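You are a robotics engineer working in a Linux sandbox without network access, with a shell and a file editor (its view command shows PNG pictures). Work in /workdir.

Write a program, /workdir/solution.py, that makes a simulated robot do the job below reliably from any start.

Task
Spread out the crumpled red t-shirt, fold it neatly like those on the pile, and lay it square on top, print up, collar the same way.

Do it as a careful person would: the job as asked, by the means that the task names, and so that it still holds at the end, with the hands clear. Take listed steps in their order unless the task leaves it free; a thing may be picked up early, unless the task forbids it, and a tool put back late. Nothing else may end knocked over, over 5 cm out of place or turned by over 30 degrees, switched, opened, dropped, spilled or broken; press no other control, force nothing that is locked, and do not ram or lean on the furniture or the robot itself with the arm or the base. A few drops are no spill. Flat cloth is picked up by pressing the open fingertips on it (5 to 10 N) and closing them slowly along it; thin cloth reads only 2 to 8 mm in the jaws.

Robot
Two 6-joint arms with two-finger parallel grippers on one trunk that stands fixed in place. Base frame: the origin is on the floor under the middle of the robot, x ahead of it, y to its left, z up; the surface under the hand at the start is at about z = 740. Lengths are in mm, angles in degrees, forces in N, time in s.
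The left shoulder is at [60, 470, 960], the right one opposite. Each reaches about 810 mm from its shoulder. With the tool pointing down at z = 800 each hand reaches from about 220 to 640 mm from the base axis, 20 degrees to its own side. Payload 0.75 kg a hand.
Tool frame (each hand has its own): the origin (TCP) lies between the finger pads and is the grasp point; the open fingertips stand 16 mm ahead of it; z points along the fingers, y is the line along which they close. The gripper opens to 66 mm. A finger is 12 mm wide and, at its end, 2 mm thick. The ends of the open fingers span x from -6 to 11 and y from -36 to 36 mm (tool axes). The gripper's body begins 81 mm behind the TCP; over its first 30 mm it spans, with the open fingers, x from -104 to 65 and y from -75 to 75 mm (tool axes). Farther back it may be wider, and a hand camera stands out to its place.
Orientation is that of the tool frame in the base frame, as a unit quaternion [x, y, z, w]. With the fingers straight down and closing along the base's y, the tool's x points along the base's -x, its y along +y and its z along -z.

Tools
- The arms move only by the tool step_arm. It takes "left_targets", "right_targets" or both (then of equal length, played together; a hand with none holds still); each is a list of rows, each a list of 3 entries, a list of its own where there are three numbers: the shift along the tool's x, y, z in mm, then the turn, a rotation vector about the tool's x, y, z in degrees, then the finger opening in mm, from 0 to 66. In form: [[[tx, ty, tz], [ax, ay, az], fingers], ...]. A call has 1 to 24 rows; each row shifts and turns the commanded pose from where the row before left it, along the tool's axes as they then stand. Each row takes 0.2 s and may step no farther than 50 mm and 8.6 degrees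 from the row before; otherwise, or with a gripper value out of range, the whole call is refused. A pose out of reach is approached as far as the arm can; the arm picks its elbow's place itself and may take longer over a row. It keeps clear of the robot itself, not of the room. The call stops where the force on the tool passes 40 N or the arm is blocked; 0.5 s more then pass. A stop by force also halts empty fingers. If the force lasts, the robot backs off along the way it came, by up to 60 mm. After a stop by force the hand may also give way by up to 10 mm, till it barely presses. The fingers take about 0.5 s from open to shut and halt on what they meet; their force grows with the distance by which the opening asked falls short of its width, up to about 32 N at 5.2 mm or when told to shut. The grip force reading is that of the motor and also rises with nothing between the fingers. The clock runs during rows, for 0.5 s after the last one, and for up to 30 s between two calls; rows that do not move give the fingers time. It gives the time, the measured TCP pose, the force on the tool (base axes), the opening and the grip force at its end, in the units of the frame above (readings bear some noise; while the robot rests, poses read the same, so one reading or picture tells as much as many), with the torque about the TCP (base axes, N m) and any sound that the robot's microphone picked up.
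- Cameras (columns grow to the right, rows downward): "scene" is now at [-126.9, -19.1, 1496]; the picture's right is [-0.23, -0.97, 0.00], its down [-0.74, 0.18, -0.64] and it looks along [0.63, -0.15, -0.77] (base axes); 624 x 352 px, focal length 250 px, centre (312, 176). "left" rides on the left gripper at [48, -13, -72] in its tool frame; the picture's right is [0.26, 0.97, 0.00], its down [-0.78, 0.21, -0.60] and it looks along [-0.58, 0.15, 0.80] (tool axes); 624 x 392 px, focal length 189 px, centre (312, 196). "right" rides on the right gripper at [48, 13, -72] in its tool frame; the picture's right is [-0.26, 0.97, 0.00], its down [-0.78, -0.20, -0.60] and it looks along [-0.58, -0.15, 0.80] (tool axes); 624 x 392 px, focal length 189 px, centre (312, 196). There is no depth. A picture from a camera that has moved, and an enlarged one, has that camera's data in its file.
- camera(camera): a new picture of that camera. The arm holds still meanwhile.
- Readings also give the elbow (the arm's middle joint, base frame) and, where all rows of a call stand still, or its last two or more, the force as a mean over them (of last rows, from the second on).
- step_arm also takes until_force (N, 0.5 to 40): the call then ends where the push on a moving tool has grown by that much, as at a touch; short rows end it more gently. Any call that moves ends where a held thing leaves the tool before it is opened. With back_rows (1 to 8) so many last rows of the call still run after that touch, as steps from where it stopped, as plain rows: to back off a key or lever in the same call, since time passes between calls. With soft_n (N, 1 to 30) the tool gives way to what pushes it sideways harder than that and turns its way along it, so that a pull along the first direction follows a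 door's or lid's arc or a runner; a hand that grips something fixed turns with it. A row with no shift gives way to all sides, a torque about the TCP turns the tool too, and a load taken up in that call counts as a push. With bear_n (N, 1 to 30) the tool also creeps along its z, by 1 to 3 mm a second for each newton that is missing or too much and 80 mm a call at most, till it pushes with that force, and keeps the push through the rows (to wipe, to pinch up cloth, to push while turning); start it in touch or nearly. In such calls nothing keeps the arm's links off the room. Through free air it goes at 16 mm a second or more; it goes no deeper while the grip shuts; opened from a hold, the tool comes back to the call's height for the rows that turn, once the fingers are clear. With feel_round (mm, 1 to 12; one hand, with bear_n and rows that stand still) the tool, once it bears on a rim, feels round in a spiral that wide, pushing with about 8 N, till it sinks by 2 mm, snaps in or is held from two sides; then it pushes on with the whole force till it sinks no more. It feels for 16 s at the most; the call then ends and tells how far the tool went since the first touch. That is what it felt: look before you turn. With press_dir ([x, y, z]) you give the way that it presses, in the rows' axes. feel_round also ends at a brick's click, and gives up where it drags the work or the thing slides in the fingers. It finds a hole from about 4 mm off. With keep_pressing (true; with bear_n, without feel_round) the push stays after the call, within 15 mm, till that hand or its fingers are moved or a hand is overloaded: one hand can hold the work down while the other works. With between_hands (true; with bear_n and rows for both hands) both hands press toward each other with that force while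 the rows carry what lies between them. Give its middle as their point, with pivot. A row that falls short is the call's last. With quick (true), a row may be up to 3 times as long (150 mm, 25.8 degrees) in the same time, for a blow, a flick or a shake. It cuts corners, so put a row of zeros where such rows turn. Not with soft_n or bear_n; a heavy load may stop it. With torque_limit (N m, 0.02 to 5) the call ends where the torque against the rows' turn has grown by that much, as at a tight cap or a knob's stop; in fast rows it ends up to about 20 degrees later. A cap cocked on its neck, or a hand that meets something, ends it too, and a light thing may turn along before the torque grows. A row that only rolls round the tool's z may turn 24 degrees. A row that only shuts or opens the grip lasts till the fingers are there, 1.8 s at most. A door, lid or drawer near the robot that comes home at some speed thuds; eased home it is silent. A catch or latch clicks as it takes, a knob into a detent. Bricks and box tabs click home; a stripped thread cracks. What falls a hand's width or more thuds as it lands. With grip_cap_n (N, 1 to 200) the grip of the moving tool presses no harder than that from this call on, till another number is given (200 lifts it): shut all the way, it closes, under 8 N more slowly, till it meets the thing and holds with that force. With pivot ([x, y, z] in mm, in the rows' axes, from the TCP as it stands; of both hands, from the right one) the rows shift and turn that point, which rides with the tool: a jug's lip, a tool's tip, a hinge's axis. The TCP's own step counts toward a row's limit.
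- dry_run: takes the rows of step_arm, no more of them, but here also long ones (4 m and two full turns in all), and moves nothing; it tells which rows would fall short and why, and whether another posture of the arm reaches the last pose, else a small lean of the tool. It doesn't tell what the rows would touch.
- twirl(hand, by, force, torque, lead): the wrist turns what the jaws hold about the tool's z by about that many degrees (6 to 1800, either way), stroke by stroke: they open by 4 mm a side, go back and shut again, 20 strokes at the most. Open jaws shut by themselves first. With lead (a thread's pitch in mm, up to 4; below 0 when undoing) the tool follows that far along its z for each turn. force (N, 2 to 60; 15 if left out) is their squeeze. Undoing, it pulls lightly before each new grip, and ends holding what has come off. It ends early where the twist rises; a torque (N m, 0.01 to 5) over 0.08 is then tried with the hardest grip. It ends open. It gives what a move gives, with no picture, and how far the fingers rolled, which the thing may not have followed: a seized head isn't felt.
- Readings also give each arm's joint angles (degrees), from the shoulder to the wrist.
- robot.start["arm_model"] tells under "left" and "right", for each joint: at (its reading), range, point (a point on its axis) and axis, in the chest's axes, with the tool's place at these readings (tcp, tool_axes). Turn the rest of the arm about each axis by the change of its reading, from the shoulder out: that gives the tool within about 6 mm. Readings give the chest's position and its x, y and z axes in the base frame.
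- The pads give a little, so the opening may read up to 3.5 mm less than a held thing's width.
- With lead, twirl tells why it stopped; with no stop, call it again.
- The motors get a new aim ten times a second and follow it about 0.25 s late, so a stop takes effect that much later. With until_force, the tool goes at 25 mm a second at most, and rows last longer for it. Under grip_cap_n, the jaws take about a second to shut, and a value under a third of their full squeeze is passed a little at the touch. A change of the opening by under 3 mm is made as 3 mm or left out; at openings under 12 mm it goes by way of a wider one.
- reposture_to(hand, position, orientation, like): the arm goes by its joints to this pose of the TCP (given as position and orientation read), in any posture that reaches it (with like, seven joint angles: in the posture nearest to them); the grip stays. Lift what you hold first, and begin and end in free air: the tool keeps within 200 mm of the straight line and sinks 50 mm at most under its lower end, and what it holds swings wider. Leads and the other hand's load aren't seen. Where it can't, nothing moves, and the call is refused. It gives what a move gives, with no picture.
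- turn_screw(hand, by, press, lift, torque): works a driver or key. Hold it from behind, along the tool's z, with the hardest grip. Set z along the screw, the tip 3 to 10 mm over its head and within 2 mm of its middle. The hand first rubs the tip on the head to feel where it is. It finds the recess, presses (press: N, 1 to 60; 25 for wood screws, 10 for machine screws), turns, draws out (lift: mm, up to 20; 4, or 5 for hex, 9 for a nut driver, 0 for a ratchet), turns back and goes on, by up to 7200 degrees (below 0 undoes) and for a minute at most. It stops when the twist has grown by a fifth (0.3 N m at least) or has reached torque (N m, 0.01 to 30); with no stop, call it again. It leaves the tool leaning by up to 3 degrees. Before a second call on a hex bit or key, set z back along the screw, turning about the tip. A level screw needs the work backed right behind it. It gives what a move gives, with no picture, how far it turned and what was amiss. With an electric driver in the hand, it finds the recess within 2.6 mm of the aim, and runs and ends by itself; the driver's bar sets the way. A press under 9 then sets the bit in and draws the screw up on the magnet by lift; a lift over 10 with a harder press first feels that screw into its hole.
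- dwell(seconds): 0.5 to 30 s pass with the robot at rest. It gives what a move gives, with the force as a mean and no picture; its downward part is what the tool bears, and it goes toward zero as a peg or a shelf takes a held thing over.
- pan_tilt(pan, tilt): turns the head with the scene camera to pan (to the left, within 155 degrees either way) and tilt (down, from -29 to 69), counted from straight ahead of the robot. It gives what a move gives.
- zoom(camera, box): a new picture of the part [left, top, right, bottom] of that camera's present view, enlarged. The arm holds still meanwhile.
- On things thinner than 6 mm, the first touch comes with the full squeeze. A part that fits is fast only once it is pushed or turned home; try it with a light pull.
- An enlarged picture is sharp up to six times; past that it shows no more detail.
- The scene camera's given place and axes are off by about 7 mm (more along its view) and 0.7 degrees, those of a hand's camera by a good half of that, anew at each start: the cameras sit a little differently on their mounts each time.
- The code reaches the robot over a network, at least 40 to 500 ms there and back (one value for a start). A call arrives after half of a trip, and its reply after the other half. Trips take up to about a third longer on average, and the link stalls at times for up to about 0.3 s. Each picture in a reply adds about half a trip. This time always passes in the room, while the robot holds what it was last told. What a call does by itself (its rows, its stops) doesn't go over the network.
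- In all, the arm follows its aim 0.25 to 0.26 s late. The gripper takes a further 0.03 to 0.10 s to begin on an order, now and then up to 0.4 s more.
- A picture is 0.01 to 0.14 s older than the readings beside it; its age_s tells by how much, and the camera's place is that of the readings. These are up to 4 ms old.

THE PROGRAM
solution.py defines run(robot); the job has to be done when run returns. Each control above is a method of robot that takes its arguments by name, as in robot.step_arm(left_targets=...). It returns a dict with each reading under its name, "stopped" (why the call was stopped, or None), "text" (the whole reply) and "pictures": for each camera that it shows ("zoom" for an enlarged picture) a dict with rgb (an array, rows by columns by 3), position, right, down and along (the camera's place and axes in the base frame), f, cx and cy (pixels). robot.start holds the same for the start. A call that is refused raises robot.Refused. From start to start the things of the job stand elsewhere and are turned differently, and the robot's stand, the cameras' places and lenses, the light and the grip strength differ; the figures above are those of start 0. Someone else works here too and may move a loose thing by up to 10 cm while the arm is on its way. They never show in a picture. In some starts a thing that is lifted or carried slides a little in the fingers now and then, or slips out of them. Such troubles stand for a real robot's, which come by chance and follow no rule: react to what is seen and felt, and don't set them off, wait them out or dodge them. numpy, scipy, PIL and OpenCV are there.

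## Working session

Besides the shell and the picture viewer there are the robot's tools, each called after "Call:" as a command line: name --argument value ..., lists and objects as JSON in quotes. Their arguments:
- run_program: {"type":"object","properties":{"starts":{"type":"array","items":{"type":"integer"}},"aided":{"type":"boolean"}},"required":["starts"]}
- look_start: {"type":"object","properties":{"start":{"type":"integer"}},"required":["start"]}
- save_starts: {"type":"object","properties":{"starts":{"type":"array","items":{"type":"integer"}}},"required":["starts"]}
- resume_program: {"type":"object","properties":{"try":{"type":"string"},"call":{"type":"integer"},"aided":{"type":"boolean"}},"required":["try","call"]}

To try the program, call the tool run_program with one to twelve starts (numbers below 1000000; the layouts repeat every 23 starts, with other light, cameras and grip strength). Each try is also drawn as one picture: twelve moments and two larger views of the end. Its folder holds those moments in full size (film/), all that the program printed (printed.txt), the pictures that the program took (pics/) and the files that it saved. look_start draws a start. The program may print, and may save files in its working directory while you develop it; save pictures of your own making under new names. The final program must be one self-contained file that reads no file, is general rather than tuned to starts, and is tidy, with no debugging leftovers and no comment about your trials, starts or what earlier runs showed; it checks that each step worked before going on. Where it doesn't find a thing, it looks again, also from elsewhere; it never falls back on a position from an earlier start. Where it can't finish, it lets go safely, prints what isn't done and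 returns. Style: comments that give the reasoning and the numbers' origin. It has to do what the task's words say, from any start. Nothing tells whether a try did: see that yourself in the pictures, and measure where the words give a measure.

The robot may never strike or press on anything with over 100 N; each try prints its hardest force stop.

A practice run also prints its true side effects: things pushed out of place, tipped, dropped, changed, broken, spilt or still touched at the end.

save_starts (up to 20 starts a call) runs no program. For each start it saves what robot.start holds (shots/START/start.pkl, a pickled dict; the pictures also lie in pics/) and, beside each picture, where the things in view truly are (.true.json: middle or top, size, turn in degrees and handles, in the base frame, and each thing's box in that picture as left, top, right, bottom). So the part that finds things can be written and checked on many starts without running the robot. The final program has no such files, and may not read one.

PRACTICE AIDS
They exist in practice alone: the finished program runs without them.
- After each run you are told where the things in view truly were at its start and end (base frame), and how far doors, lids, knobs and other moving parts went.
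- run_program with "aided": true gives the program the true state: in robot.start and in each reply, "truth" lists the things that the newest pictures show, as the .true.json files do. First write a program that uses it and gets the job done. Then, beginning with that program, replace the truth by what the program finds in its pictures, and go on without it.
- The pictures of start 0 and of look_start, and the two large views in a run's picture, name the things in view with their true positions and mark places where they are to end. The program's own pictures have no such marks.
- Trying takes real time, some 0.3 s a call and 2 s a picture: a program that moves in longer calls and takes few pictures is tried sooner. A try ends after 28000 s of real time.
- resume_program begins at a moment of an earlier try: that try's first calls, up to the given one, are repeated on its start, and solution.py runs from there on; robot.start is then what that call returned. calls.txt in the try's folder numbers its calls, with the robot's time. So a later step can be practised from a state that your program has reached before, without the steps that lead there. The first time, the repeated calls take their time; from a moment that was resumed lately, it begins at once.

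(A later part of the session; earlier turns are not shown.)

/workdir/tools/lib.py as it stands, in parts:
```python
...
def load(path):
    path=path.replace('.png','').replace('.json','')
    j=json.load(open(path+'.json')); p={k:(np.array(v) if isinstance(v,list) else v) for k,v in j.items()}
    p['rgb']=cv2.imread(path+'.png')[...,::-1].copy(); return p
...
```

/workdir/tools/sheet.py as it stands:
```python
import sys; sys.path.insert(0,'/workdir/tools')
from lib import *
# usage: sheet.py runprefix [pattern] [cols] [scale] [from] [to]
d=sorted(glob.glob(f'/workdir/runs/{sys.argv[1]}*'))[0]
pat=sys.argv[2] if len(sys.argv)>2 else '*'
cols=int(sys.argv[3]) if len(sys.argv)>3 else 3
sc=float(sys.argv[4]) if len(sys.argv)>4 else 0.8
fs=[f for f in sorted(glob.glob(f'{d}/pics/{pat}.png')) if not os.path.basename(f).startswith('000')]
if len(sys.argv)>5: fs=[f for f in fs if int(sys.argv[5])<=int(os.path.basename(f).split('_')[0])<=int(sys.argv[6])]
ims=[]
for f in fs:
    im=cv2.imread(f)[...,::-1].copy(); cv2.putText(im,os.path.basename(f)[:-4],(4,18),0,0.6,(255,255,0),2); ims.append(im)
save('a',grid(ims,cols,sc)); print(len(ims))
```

View /workdir/view/a.png

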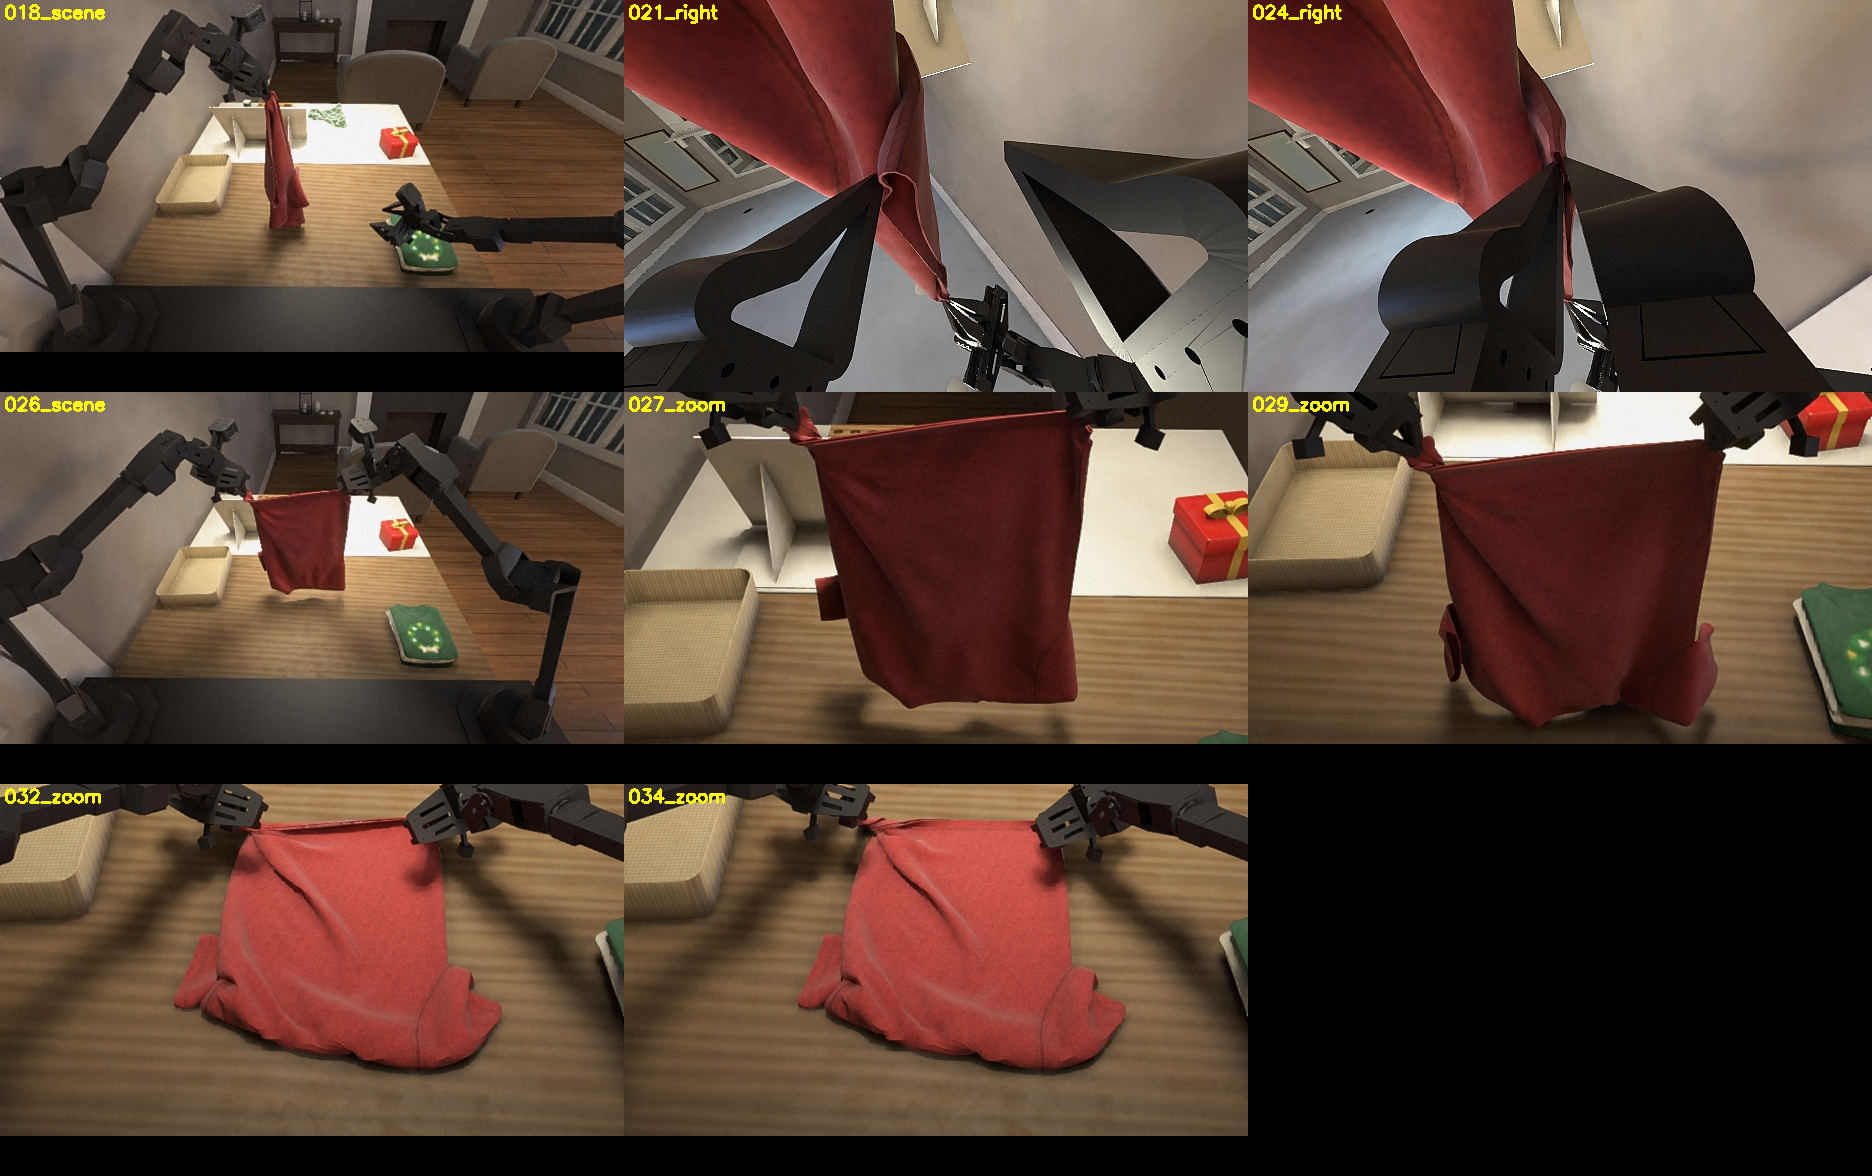

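```bash
cd /workdir; df -h . | tail -1; cat runs/008_start0/calls.txt | tail -17 | tr '\n' ';'
cat > exp/base.py <<'E'
import numpy as np, time, os, cv2, pickle
from scipy.spatial.transform import Rotation as Rot
TABLE=740.
SH={'left':np.array([60.,470,960]),'right':np.array([60.,-470,960])}
SIDE={'left':1,'right':-1}
DOWN = Rot.from_quat([0,1,0,0])
TIP=np.array([3.,0,15])
def ori(yaw,lean=0,roll=0):
    "fingers down, closing across the heading yaw, leaning toward the heading"
    return Rot.from_euler('z',yaw,degrees=True)*Rot.from_euler('x',roll,degrees=True)*Rot.from_euler('y',-lean,degrees=True)*DOWN
def heading(h,p):
    d=np.asarray(p)[:2]-SH[h][:2]; return np.degrees(np.arctan2(d[1],d[0]))
def slack(h,tip,R):
    w=np.asarray(tip,float)-R.apply(TIP+[0,0,200])-SH[h]; r=np.hypot(w[0],w[1])
    if w[2]>90: return 603-np.hypot(r,w[2])
    return 300-np.hypot(r-302,w[2]-46) if r>302 else 300
def aim(h,tip,yaw=None,margin=14,lo=0):
    "least lean, then least turn toward the radial heading, that reaches"
    rad=heading(h,tip); yaw=rad if yaw is None else yaw
    for f in np.linspace(0,1,11):
        for lean in range(lo,43,2):
            R=ori(yaw+f*(rad-yaw),lean)
            if slack(h,tip,R)>margin: return R
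    print('   !! no reach',h,tip)
    return ori(rad,42)
def proj(p,P):
    d=np.asarray(P,float)-p['position']; w=d@p['along']
    return np.stack([p['cx']+p['f']*(d@p['right'])/w,p['cy']+p['f']*(d@p['down'])/w],-1)
def back(p,uv,z):
    uv=np.asarray(uv,float); r=p['along']+((uv[...,0:1]-p['cx'])*p['right']+(uv[...,1:2]-p['cy'])*p['down'])/p['f']
    return p['position']+r*((z-p['position'][2])/r[...,2:3])
def V(*a): return np.hstack(a).astype(float)
class Bot:
    def __init__(s,robot):
        s.robot=robot; s.r=robot.start; s.g={h:(66 if s.r[h+'_finger_gap']>60 else 0 if s.r[h+'_grip_force']>5 else s.r[h+'_finger_gap']) for h in SH}; s.t=time.time(); s.n=0; s.view=None; s.tr(robot.start)
        s.cmd={h:(s.pos(h),s.rot(h)) for h in SH}
    def pos(s,h): return np.array(s.r[h+'_position'],float)
    def rot(s,h): return Rot.from_quat(s.r[h+'_orientation'])
    def tip(s,h): return s.pos(h)+s.rot(h).apply(TIP)
    def ctip(s,h): return s.cmd[h][0]+s.cmd[h][1].apply(TIP)
    def log(s,what,hs):
        r=s.r; s.n+=1
        print(f"{s.n} t={r['clock']} real={time.time()-s.t:.0f} {what}",*[f"| {h[0]} {s.tip(h).round().astype(int).tolist()} lag{(s.tip(h)-s.ctip(h)).round().astype(int).tolist()} Fz{r[h+'_contact_force'][2]:.0f} gap {r[h+'_finger_gap']} {r[h+'_grip_force']:.0f}" for h in hs], r['stopped'] or ''); s.t=time.time()
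        extra=[l for l in r['text'].split('\n') if not l.startswith(('left_','right_','chest','head','clock','left joints','right joints'))]
        if extra: print('    ',extra)
    def path(s,*ways,step=45,astep=8,what='',**kw):
        "each way: {hand:(tip,R or None[,g])}"
        hs=sorted({h for w in ways for h in w if h in SH}); rows={h:[] for h in hs}; poses={h:[] for h in hs}
        cur={h:(s.ctip(h),s.cmd[h][1],s.g[h]) for h in hs}; last={h:s.cmd[h] for h in hs}
        for w in ways:
            tgt={h:tuple(c if v is None else v for v,c in zip((tuple(w.get(h,()))+(None,)*3)[:3],cur[h])) for h in hs}
            st=w.get('step',step)
            n=int(max([w.get('n',1)]+[np.ceil(np.linalg.norm(np.array(tgt[h][0])-cur[h][0])/st) for h in hs]+[np.ceil(np.degrees((cur[h][1].inv()*tgt[h][1]).magnitude())/astep) for h in hs]))
            for h in hs:
                d=np.array(tgt[h][0],float)-cur[h][0]; rv=(cur[h][1].inv()*tgt[h][1]).as_rotvec()
                for i in range(1,n+1):
                    R=cur[h][1]*Rot.from_rotvec(rv*i/n); p=cur[h][0]+d*i/n-R.apply(TIP); p0,R0=last[h]
                    if slack(h,p+R.apply(TIP),R)<0: print('   !! slack',h,p.round())
                    rows[h].append([R0.inv().apply(p-p0).round(4).tolist(),(R0.inv()*R).as_rotvec(degrees=True).round(4).tolist(),float(tgt[h][2])]); last[h]=(p,R); poses[h].append((p,R))
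                cur[h]=(np.array(tgt[h][0],float),tgt[h][1],tgt[h][2])
        n=len(rows[hs[0]])
        for i in range(0,n,24):
            s.r=s.robot.step_arm(**{h+'_targets':v[i:i+24] for h,v in rows.items()},**kw)
            for h in hs: s.cmd[h]=poses[h][min(n,i+24)-1]; s.g[h]=rows[h][min(n,i+24)-1][2]
            s.log(what,hs)
            for h in hs:
                if s.r['stopped'] or h+' hand out of reach' in s.r['text']: s.cmd[h]=(s.pos(h),s.rot(h))
            if s.r['stopped']: break
        return s.r
    def cam(s,c='scene'):
        r=s.robot.camera(camera=c); s.n+=1; p=r['pictures'][c]; s.tr(r)
        if c=='scene': s.view=p
        return p
    def tr(s,r):
        for t in r.get('truth') or []:
            if 'own_corners' in t: s.shirt=t; s.oc=np.array(t['own_corners']); s.neck=np.array(t['neck']); print('   pic',s.n,s.oc.astype(int).tolist(),'neck',s.neck.astype(int).tolist(),'open',t['lies_open'],'top',t['top_z'])
            if t['name']=='folded green t-shirt' and t['centre'][2]>785: s.pile=np.array(t['centre'])
    def zoom(s,lo,hi):
        if s.view is None: s.cam()
        P=np.array([[x,y,z] for x in (lo[0],hi[0]) for y in (lo[1],hi[1]) for z in (lo[2],hi[2])],float); u=proj(s.view,P)
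        a=np.clip(u.min(0),0,[623,351]); b=np.clip(u.max(0),1,[624,352])
        r=s.robot.zoom(camera='scene',box=[int(a[0]),int(a[1]),int(b[0]),int(b[1])]); s.n+=1; s.tr(r); return r['pictures']['zoom']
    def table(s): return s.zoom([220,-260,740],[740,330,760])
    def parkway(s,*hs): return {h:([300,SIDE[h]*420,980],ori(-SIDE[h]*20),40) for h in hs}
    def pinch(s,picks,gap=36,press=6,z=TABLE,pre=()):
        "picks: {hand:(xy,R)}"
        s.path(*pre,{h:(V(p[:2],z+80),R,gap) for h,(p,R) in picks.items()},{h:(V(p[:2],z+45),) for h,(p,R) in picks.items()},what='hover')
        lag={h:s.tip(h)-s.ctip(h) for h in picks}
        for h in picks: s.cam(h)
        s.path({h:(V(p[:2],z-2)-lag[h],) for h,(p,R) in picks.items()},step=25,what='down')
        deep={h:s.tip(h)[2]-s.ctip(h)[2]-lag[h][2] for h in picks}
        s.path({h:(s.ctip(h)+[0,0,deep[h]-press],) for h in picks},{h:(None,None,gap*.65) for h in picks},{h:(None,None,13) for h in picks},{h:(None,None,0) for h in picks},what='close')
        return all(s.r[h+'_finger_gap']>1 for h in picks)
    def letgo(s,*hs,gap=26,up=50):
        return [{h:(None,None,gap) for h in hs},{h:(s.ctip(h)-s.cmd[h][1].apply([0,0,up*.6])+[0,0,up*.4],) for h in hs}]
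E
cat > exp/e4.py <<'E'
def unit(v): return v/np.linalg.norm(v)
def run(robot):
    b=Bot(robot); L,R='left','right'
    b.path({L:(b.ctip(L)+[-60,50,70],),R:(b.ctip(R)+[-60,-50,70],)},b.parkway(L,R),what='park')
    b.table()
    pl=b.oc[3,:2]+[12,-10]; pr=b.oc[2,:2]+[8,14]
    if not b.pinch({L:(pl,ori(0)),R:(pr,ori(0))}): return
    yc=30
    def both(x,dy,z,yaw=0,lean=0,roll=0): return {h:([x,yc+SIDE[h]*dy,z],ori(-SIDE[h]*yaw,lean,-SIDE[h]*roll)) for h in SH}
    b.path(both(400,190,950),both(560,220,1160,25,25,20),what='lift')
    b.cam(); b.zoom([560,-250,760],[560,300,1200])
    b.path(both(640,220,1160,25,40,20),both(610,220,1080,25,35,20),both(480,220,880,10,10,20),both(360,220,790,0,0,20),both(320,220,752,0,0,20),what='lay')
    b.table()
    b.path(*b.letgo(L,R),b.parkway(L,R),what='park'); b.table()
    b.zoom([220,0,740],[500,300,760]); b.zoom([220,-240,740],[500,60,760])
E
cat exp/base.py exp/e4.py > solution.py
```

```text
/dev/vda        252G  1.5G   80G   2% /
12 18.3 s camera;13 18.7 s zoom;14 19.0 s camera;15 21.3 s step_arm;16 22.8 s step_arm;17 23.0 s camera;18 24.6 s step_arm;19 24.9 s camera;20 27.3 s step_arm;21 27.5 s camera;22 27.8 s zoom;23 29.7 s step_arm;24 29.9 s zoom;25 33.5 s step_arm;26 33.8 s zoom;27 35.6 s step_arm;28 35.8 s zoom;
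```

Call:
resume_program --try "008_start0" --call 28 --aided true

```text
start 0: the program ran to its end; ended at 51 s after 8 calls; force stops 1, the hardest at 53 N; side effects: holiday tee is still touched; picture: runs/009_start0/film.png
truly, at the start (base frame, mm): small red t-shirt middle [394.0, 42.0, 753.0], its own corners (two of the hem, then the upper outer ends) [[438.0, 176.0, 757.0], [318.0, 35.0, 741.0], [571.0, 74.0, 744.0], [424.0, 3.0, 756.0]], the middle of its top edge [422.0, 15.0, 750.0], 35% lying open; folded green t-shirt middle [370.0, -381.0, 792.0], turned -90.0 degrees; folded cream t-shirt middle [378.0, -375.0, 771.0], turned -89.0 degrees; folded green t-shirt middle [370.0, -383.0, 750.0], turned -91.0 degrees
truly, at the end (base frame, mm): small red t-shirt middle [469.0, 46.0, 748.0], its own corners (two of the hem, then the upper outer ends) [[694.0, 189.0, 742.0], [663.0, -104.0, 758.0], [357.0, -156.0, 741.0], [359.0, 202.0, 744.0]], the middle of its top edge [337.0, 57.0, 742.0], 78% lying open; folded cream t-shirt middle [378.0, -375.0, 771.0], turned -89.0 degrees; folded green t-shirt middle [370.0, -383.0, 750.0], turned -91.0 degrees; folded green t-shirt middle [370.0, -381.0, 792.0], turned -90.0 degrees; low laundry basket middle [640.0, 470.0, 777.0], turned -87.0 degrees
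   pic 0 [[657, 185, 764], [645, -91, 753], [360, -154, 741], [368, 204, 743]] neck [338, 57, 742] open 0.74 top 786.0
1 t=38.2 real=17 park | l [453, 331, 918] lag[153, -89, -62] Fz-2 gap 40.3 0 | r [480, -260, 885] lag[180, 160, -95] Fz-2 gap 40.2 0 
     ['right hand out of reach, approached as far as the arm can: row 8 (row 8: joint 4, 6 at its end (1 is at the shoulder); short by 43.0 mm and 5.0 degrees)']
   pic 2 [[712, 160, 746], [661, -105, 758], [360, -154, 741], [368, 204, 743]] neck [338, 57, 742] open 0.75 top 786.0
   pic 3 [[712, 160, 746], [661, -105, 758], [360, -154, 741], [368, 204, 743]] neck [338, 57, 742] open 0.75 top 786.0
4 t=41.0 real=6 hover | l [557, 87, 827] lag[177, -107, 42] Fz1 gap 36.2 0 | r [376, -153, 834] lag[8, -13, 49] Fz0 gap 36.2 0 
     ['right hand out of reach, approached as far as the arm can: row 7 (row 7: joint 4 at its end (1 is at the shoulder); short by 12.0 mm and 4.0 degrees)']
   pic 5 [[712, 160, 746], [661, -105, 758], [360, -154, 741], [368, 204, 743]] neck [338, 57, 742] open 0.75 top 786.0
   pic 6 [[712, 160, 746], [661, -105, 758], [360, -154, 741], [368, 204, 743]] neck [338, 57, 742] open 0.75 top 786.0
7 t=44.2 real=17 down | l [477, 144, 754] lag[274, -157, 58] Fz2 gap 36.2 0 | r [370, -140, 746] lag[2, 0, 8] Fz0 gap 36.2 0 stopped in row 9 (left hand): the force on the tool passed its limit at 53 N (the readings are from after the stop); the commanded pose is now the measured one
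     ['stops so far: 1, the hardest at 53 N', 'stopped in row 9 (left hand): the force on the tool passed its limit at 53 N (the readings are from after the stop); the commanded pose is now the measured one']
8 t=51.3 real=91 close | l [497, 129, 747] lag[20, -15, 42] Fz31 gap 4.3 5 | r [372, -139, 747] lag[2, 0, 6] Fz1 gap 0.0 25 
     ['stops so far: 1, the hardest at 53 N']
```

```bash
cd /workdir; python3 tools/sheet.py 009 '*' 3 1 30 99
```

```text
5
```

View /workdir/view/a.png

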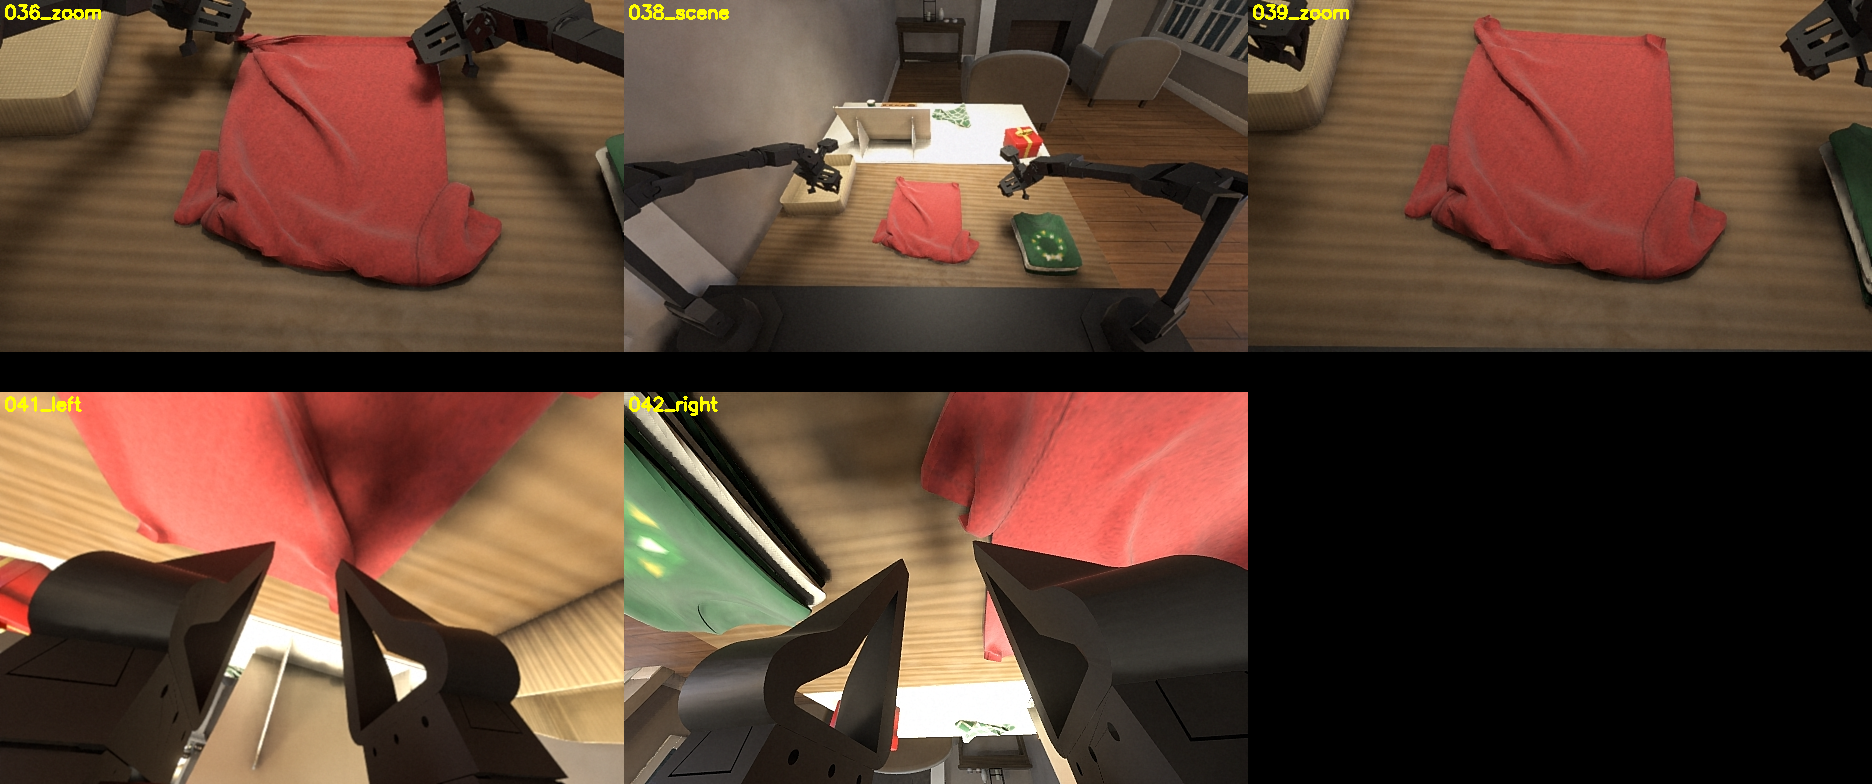

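```bash
cd /workdir
python3 - <<'E'
s=open('/workdir/exp/base.py').read()
s=s.replace("""            for h in hs:
                if s.r['stopped'] or h+' hand out of reach' in s.r['text']: s.cmd[h]=(s.pos(h),s.rot(h))
            if s.r['stopped']: break
""","""            if s.r['stopped'] or 'out of reach' in s.r['text'] or any(np.linalg.norm(s.tip(h)-s.ctip(h))>35 for h in hs):
                print('   !! short',[s.r[h+'_joint angles'] for h in hs])
                for h in hs: s.cmd[h]=(s.pos(h),s.rot(h))
                raise Short
""")
s=s.replace("class Bot:","class Short(Exception): pass\nclass Bot:")
s=s.replace("for lean in range(lo,43,2):","for lean in range(lo,43 if tip[2]<850 else 81,2):")
open('/workdir/exp/base.py','w').write(s)
E
cat > exp/e5.py <<'E'
def unit(v): return v/np.linalg.norm(v)
L,R='left','right'
def at(h,p,yaw=None,lo=0): return (V(p),aim(h,V(p),yaw,lo=lo,margin=22))
def frame(b):
    hem=b.oc[:2,:2].mean(0); ax=unit(b.neck[:2]-hem); side=np.array([ax[1],-ax[0]])
    return hem,ax,side
def arc(h,p0,p1,yaw,hi,z1,n=6):
    out=[]
    for i in range(1,n+1):
        t=i/n; c=(1-np.cos(np.pi*t))/2
        out.append({h:at(h,V(p0+(p1-p0)*c,TABLE+hi*np.sin(np.pi*t)+(z1-TABLE)*t),yaw),'step':35})
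    return out
def go(robot):
    b=Bot(robot)
    var={394:0,411:1,389:2,413:3,407:4,475:5}[int(b.shirt['centre'][0])]
    b.r=robot.pan_tilt(pan=0,tilt=45); b.n+=1
    b.path(b.parkway(L,R),what='park'); b.table()
    c=np.array(b.shirt['centre'][:2]); p=b.oc[0,:2]; p=p+10*unit(c-p)
    if not b.pinch({L:(p,aim(L,V(p,TABLE)))}): return
    b.path({L:at(L,V(p,900))},{L:at(L,[380,0,1300])},what='hang'); b.zoom([380,-150,740],[380,150,1300])
    b.path({L:at(L,[380,50,1270])},{L:at(L,[380,220,1110])},what='trail'); b.table()
    p=b.oc[2,:2]+[0,14]
    if not b.pinch({R:(p,aim(R,V(p,TABLE)))}): return
    b.path({L:at(L,[450,280,1120]),R:at(R,[450,-80,1000])},{L:at(L,[600,310,1130]),R:at(R,[600,-170,1130])},what='diag'); b.zoom([600,-200,740],[600,350,1150])
    b.path({L:at(L,[560,310,1080]),R:at(R,[560,-170,1080])},{L:at(L,[330,310,820]),R:at(R,[330,-170,840])},{L:at(L,[300,310,770]),R:at(R,[300,-170,820])},
           {L:(None,None,30)},b.parkway(L),what='lay'); b.table()
    p=b.oc[3,:2]; p=p+14*unit(np.array(b.shirt['centre'][:2])-p)
    if not b.pinch({L:(p,aim(L,V(p,TABLE)))}): return
    yc=50
    def both(x,dy,z): return {h:at(h,[x,yc+SIDE[h]*dy,z]) for h in SH}
    b.path(both(500,190,1000),both(600,212,1160),what='tee'); b.zoom([600,-200,740],[600,300,1180])
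    x0=max(b.pile[0]-190,230)+70
    b.path(both(610,212,1130),both(560,212,1050),both(x0+60,212,810),both(x0,212,755),what='lay')
    b.table()
    b.path(*b.letgo(L,R),b.parkway(L,R),what='park'); b.table()
    # sleeves
    hem,ax,side=frame(b); half=88
    picks={};tg={}
    for h,k in ((L,3),(R,2)):
        tipp=b.oc[k,:2]; u=(tipp-hem)@side; v=(tipp-hem)@ax
        if var%2: u-=np.sign(u)*25; v-=30
        else: u-=np.sign(u)*12; v-=10
        p=hem+ax*v+side*u; picks[h]=(p,aim(h,V(p,TABLE),0)); tg[h]=(hem+ax*v+side*(np.sign(u)*2*half-u),abs(u)-half)
    if not b.pinch(picks): return
    for h in (L,R):
        b.path(*arc(h,picks[h][0],tg[h][0],0,tg[h][1]*.75,TABLE+20),what='sleeve')
        b.path(*b.letgo(h),b.parkway(h),what='park')
    b.table()
    picks={};tg={}
    for h in (L,R):
        v=max(25,(hem[0]-575)); u=SIDE[h]*142
        p=hem+ax*v+side*u; picks[h]=(p,aim(h,V(p,TABLE),0)); tg[h]=(hem+ax*v+side*(np.sign(u)*2*(half+6)-u),abs(u)-half)
    if not b.pinch(picks): return
    for h in (L,R):
        b.path(*arc(h,picks[h][0],tg[h][0],0,tg[h][1]*.9,TABLE+12,4),what='side')
        b.path(*b.letgo(h),b.parkway(h),what='park')
    b.table()
    top=(b.neck[:2]-hem)@ax
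    picks={h:(hem+ax*(top-12)+side*SIDE[h]*68,ori(-SIDE[h]*90,32)) for h in SH}
    if not b.pinch(picks,gap=50): return
    ym=np.mean([p[0][1] for p in picks.values()]); x1=picks[L][0][0]
    def pair(x,z,yaw=70): return {h:at(h,[x,ym+SIDE[h]*68,z],-SIDE[h]*yaw,32) for h in SH}
    xh=min(hem[0],590); xf=xh-200
    b.path(pair(x1,800,85),pair(x1-10,860,85),pair(xf-90,910,80),pair(xf,930),pair(xf+100,890),pair(xf+170,820),pair(xf+205,770),what='half')
    b.table()
    b.path(*b.letgo(L,R),b.parkway(L,R),what='park'); b.table()
    p=np.array([min(c[0] for c in b.shirt['corners'])+14,b.shirt['centre'][1]])
    if not b.pinch({R:(p,aim(R,V(p,TABLE),90))},gap=66): return
    px,py=b.pile[:2]
    b.path({R:at(R,V(p+[30,0],850),90)},{R:at(R,V(p+[100,0],1060),90)},what='up'); b.zoom([p[0]+100,-200,740],[p[0]+100,200,1100])
    b.path({R:at(R,[px+90,py,1060],90)},what='over'); b.zoom([px-120,py-200,740],[px+120,py+200,1100])
    b.path({R:at(R,[px+75,py,1015],90)},{R:at(R,[px-10,py,940],90)},{R:at(R,[px-70,py,865],90)},{R:at(R,[px-95,py,812],90)},what='down',step=30)
    b.path(*b.letgo(R,gap=50),{R:([250,-600,1000],ori(0))},what='park'); b.zoom([px-150,py-150,740],[px+150,py+150,830])
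def run(robot):
    try: go(robot)
    except Short: pass
E
cat exp/base.py exp/e5.py > solution.py; cat > tools/fake.py <<'E'
import sys,pickle,json,numpy as np
sys.path.insert(0,'/workdir')
from scipy.spatial.transform import Rotation as Rot
import solution
class Fake:
    def __init__(s,i):
        s.start=pickle.load(open(f'/workdir/shots/{i}/start.pkl','rb')); s.start['truth']=json.load(open(f'/workdir/shots/{i}/pics/000_scene.true.json'))['things']; s.r=dict(s.start); s.k=0
    def step_arm(s,**kw):
        s.r=dict(s.r)
        for h in ('left','right'):
            for t,a,g in kw.get(h+'_targets',[]):
                assert np.linalg.norm(t)<=50 and np.linalg.norm(a)<=8.6,(t,a)
                R=Rot.from_quat(s.r[h+'_orientation']); s.r[h+'_position']=(np.array(s.r[h+'_position'])+R.apply(t)).tolist(); s.r[h+'_orientation']=(R*Rot.from_rotvec(a,degrees=True)).as_quat().tolist(); s.r[h+'_finger_gap']=max(g,2.3)
        s.r['clock']=round(s.r['clock']+.7+.2*max(len(v) for k,v in kw.items() if 'targets' in k),1)
        s.k+=1
        t=s.r['truth'][0]
        if s.k==7: t['own_corners'][2]=[380,0,742]
        if s.k==12: t['own_corners'][3]=[610,130,742]
        if s.k==20: t.update(own_corners=[[680,200,742],[680,-100,742],[330,-180,742],[330,280,742]],neck=[270,50,742])
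        return s.r
    def pan_tilt(s,**k): return s.r
    def camera(s,**k): return s.r
    def zoom(s,**k): return dict(s.r,pictures={'zoom':s.r['pictures']['scene']})
solution.run(Fake(int(sys.argv[1])))
E
python3 tools/fake.py 0 | grep -v pic | cut -c1-150
```

```text
2 t=2.1 real=0 park | l [300, 420, 980] lag[0, 0, 0] Fz0 gap 40.0 0 | r [300, -420, 980] lag[0, 0, 0] Fz0 gap 40.0 0 
5 t=4.6 real=0 hover | l [435, 167, 785] lag[0, 0, 0] Fz0 gap 36.0 0 
7 t=5.7 real=0 down | l [435, 166, 738] lag[0, 0, 0] Fz0 gap 36.0 0 
8 t=7.2 real=0 close | l [435, 166, 732] lag[0, 0, 0] Fz0 gap 2.3 0 
9 t=10.7 real=0 hang | l [380, 0, 1300] lag[0, 0, 0] Fz0 gap 2.3 0 
11 t=13.2 real=0 trail | l [380, 220, 1110] lag[0, 0, 0] Fz0 gap 2.3 0 
   !! no reach right [571.  88. 740.]
   !! slack right [566.  82. 833.]
   !! slack right [566.  82. 798.]
13 t=16.9 real=0 hover | r [571, 88, 785] lag[0, 0, 0] Fz0 gap 36.0 0 
   !! slack right [566.  82. 775.]
   !! slack right [566.  82. 751.]
15 t=18.0 real=0 down | r [571, 88, 738] lag[0, 0, 0] Fz0 gap 36.0 0 
   !! slack right [566.  82. 745.]
   !! slack right [566.  82. 745.]
   !! slack right [566.  82. 745.]
   !! slack right [566.  82. 745.]
16 t=19.5 real=0 close | r [571, 88, 732] lag[0, 0, 0] Fz0 gap 2.3 0 
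   !! slack right [551.  62. 779.]
17 t=22.8 real=0 diag | l [600, 310, 1130] lag[0, 0, 0] Fz0 gap 2.3 0 | r [600, -170, 1130] lag[0, 0, 0] Fz0 gap 2.3 0 
19 t=27.5 real=0 lay | l [300, 420, 980] lag[0, 0, 0] Fz0 gap 40.0 0 | r [300, -170, 820] lag[0, 0, 0] Fz0 gap 2.3 0 
21 t=30.6 real=0 hover | l [415, 14, 785] lag[0, 0, 0] Fz0 gap 36.0 0 
23 t=31.7 real=0 down | l [415, 14, 738] lag[0, 0, 0] Fz0 gap 36.0 0 
24 t=33.2 real=0 close | l [415, 14, 732] lag[0, 0, 0] Fz0 gap 2.3 0 
25 t=36.9 real=0 tee | l [600, 262, 1160] lag[0, 0, 0] Fz0 gap 2.3 0 | r [600, -162, 1160] lag[0, 0, 0] Fz0 gap 2.3 0 
27 t=40.2 real=0 lay | l [300, 262, 755] lag[0, 0, 0] Fz0 gap 2.3 0 | r [300, -162, 755] lag[0, 0, 0] Fz0 gap 2.3 0 
29 t=42.9 real=0 park | l [300, 420, 980] lag[0, 0, 0] Fz0 gap 40.0 0 | r [300, -420, 980] lag[0, 0, 0] Fz0 gap 40.0 0 
31 t=46.0 real=0 hover | l [595, 134, 785] lag[0, 0, 0] Fz0 gap 36.0 0 | r [386, 14, 785] lag[0, 0, 0] Fz0 gap 36.0 0 
34 t=47.1 real=0 down | l [595, 134, 738] lag[0, 0, 0] Fz0 gap 36.0 0 | r [386, 14, 738] lag[0, 0, 0] Fz0 gap 36.0 0 
35 t=48.6 real=0 close | l [595, 134, 732] lag[0, 0, 0] Fz0 gap 2.3 0 | r [386, 14, 732] lag[0, 0, 0] Fz0 gap 2.3 0 
36 t=51.7 real=0 sleeve | l [380, 29, 760] lag[0, 0, 0] Fz0 gap 2.3 0 
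37 t=55.0 real=0 park | l [300, 420, 980] lag[0, 0, 0] Fz0 gap 40.0 0 
38 t=56.9 real=0 sleeve | r [286, -34, 760] lag[0, 0, 0] Fz0 gap 2.3 0 
39 t=60.2 real=0 park | r [300, -420, 980] lag[0, 0, 0] Fz0 gap 40.0 0 
   !! no reach right [516.63759507 145.10577272 740.        ]
   !! slack right [512. 139. 833.]
   !! slack right [512. 139. 798.]
41 t=63.9 real=0 hover | l [261, 21, 785] lag[0, 0, 0] Fz0 gap 36.0 0 | r [517, 145, 785] lag[0, 0, 0] Fz0 gap 36.0 0 
   !! slack right [512. 139. 775.]
   !! slack right [512. 139. 751.]
44 t=65.0 real=0 down | l [261, 21, 738] lag[0, 0, 0] Fz0 gap 36.0 0 | r [517, 145, 738] lag[0, 0, 0] Fz0 gap 36.0 0 
   !! slack right [512. 139. 745.]
   !! slack right [512. 139. 745.]
   !! slack right [512. 139. 745.]
   !! slack right [512. 139. 745.]
45 t=66.5 real=0 close | l [261, 21, 732] lag[0, 0, 0] Fz0 gap 2.3 0 | r [517, 145, 732] lag[0, 0, 0] Fz0 gap 2.3 0 
46 t=68.6 real=0 side | l [348, 63, 752] lag[0, 0, 0] Fz0 gap 2.3 0 
47 t=71.7 real=0 park | l [300, 420, 980] lag[0, 0, 0] Fz0 gap 40.0 0 
   !! no reach right [503.99387679 138.95855057 777.36538957]
   !! no reach right [473.46924062 124.11784348 794.6       ]
   !! slack right [506. 136. 768.]
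   !! slack right [499. 133. 791.]
   !! slack right [484. 125. 799.]
48 t=74.0 real=0 side | r [430, 103, 752] lag[0, 0, 0] Fz0 gap 2.3 0 
49 t=77.9 real=0 park | r [300, -420, 980] lag[0, 0, 0] Fz0 gap 40.0 0 
   !! slack right [435. 138. 834.]
   !! slack right [435. 138. 799.]
51 t=81.6 real=0 hover | l [313, 84, 785] lag[0, 0, 0] Fz0 gap 50.0 0 | r [435, 144, 785] lag[0, 0, 0] Fz0 gap 50.0 0 
   !! slack right [435. 138. 776.]
   !! slack right [435. 138. 752.]
54 t=82.7 real=0 down | l [313, 84, 738] lag[0, 0, 0] Fz0 gap 50.0 0 | r [435, 144, 738] lag[0, 0, 0] Fz0 gap 50.0 0 
   !! slack right [435. 138. 746.]
   !! slack right [435. 138. 746.]
   !! slack right [435. 138. 746.]
   !! slack right [435. 138. 746.]
55 t=84.2 real=0 close | l [313, 84, 732] lag[0, 0, 0] Fz0 gap 2.3 0 | r [435, 144, 732] lag[0, 0, 0] Fz0 gap 2.3 0 
56 t=89.3 real=0 half | l [383, 182, 770] lag[0, 0, 0] Fz0 gap 2.3 0 | r [383, 46, 770] lag[0, 0, 0] Fz0 gap 2.3 0 
58 t=92.8 real=0 park | l [300, 420, 980] lag[0, 0, 0] Fz0 gap 40.0 0 | r [300, -420, 980] lag[0, 0, 0] Fz0 gap 40.0 0 
60 t=95.9 real=0 hover | r [310, 42, 785] lag[0, 0, 0] Fz0 gap 66.0 0 
62 t=97.0 real=0 down | r [310, 42, 738] lag[0, 0, 0] Fz0 gap 66.0 0 
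63 t=98.5 real=0 close | r [310, 42, 732] lag[0, 0, 0] Fz0 gap 2.3 0 
64 t=100.8 real=0 up | r [410, 42, 1060] lag[0, 0, 0] Fz0 gap 2.3 0 
66 t=103.5 real=0 over | r [460, -381, 1060] lag[0, 0, 0] Fz0 gap 2.3 0 
68 t=106.6 real=0 down | r [275, -381, 812] lag[0, 0, 0] Fz0 gap 2.3 0 
69 t=110.3 real=0 park | r [250, -600, 1000] lag[0, 0, 0] Fz0 gap 50.0 0 
```

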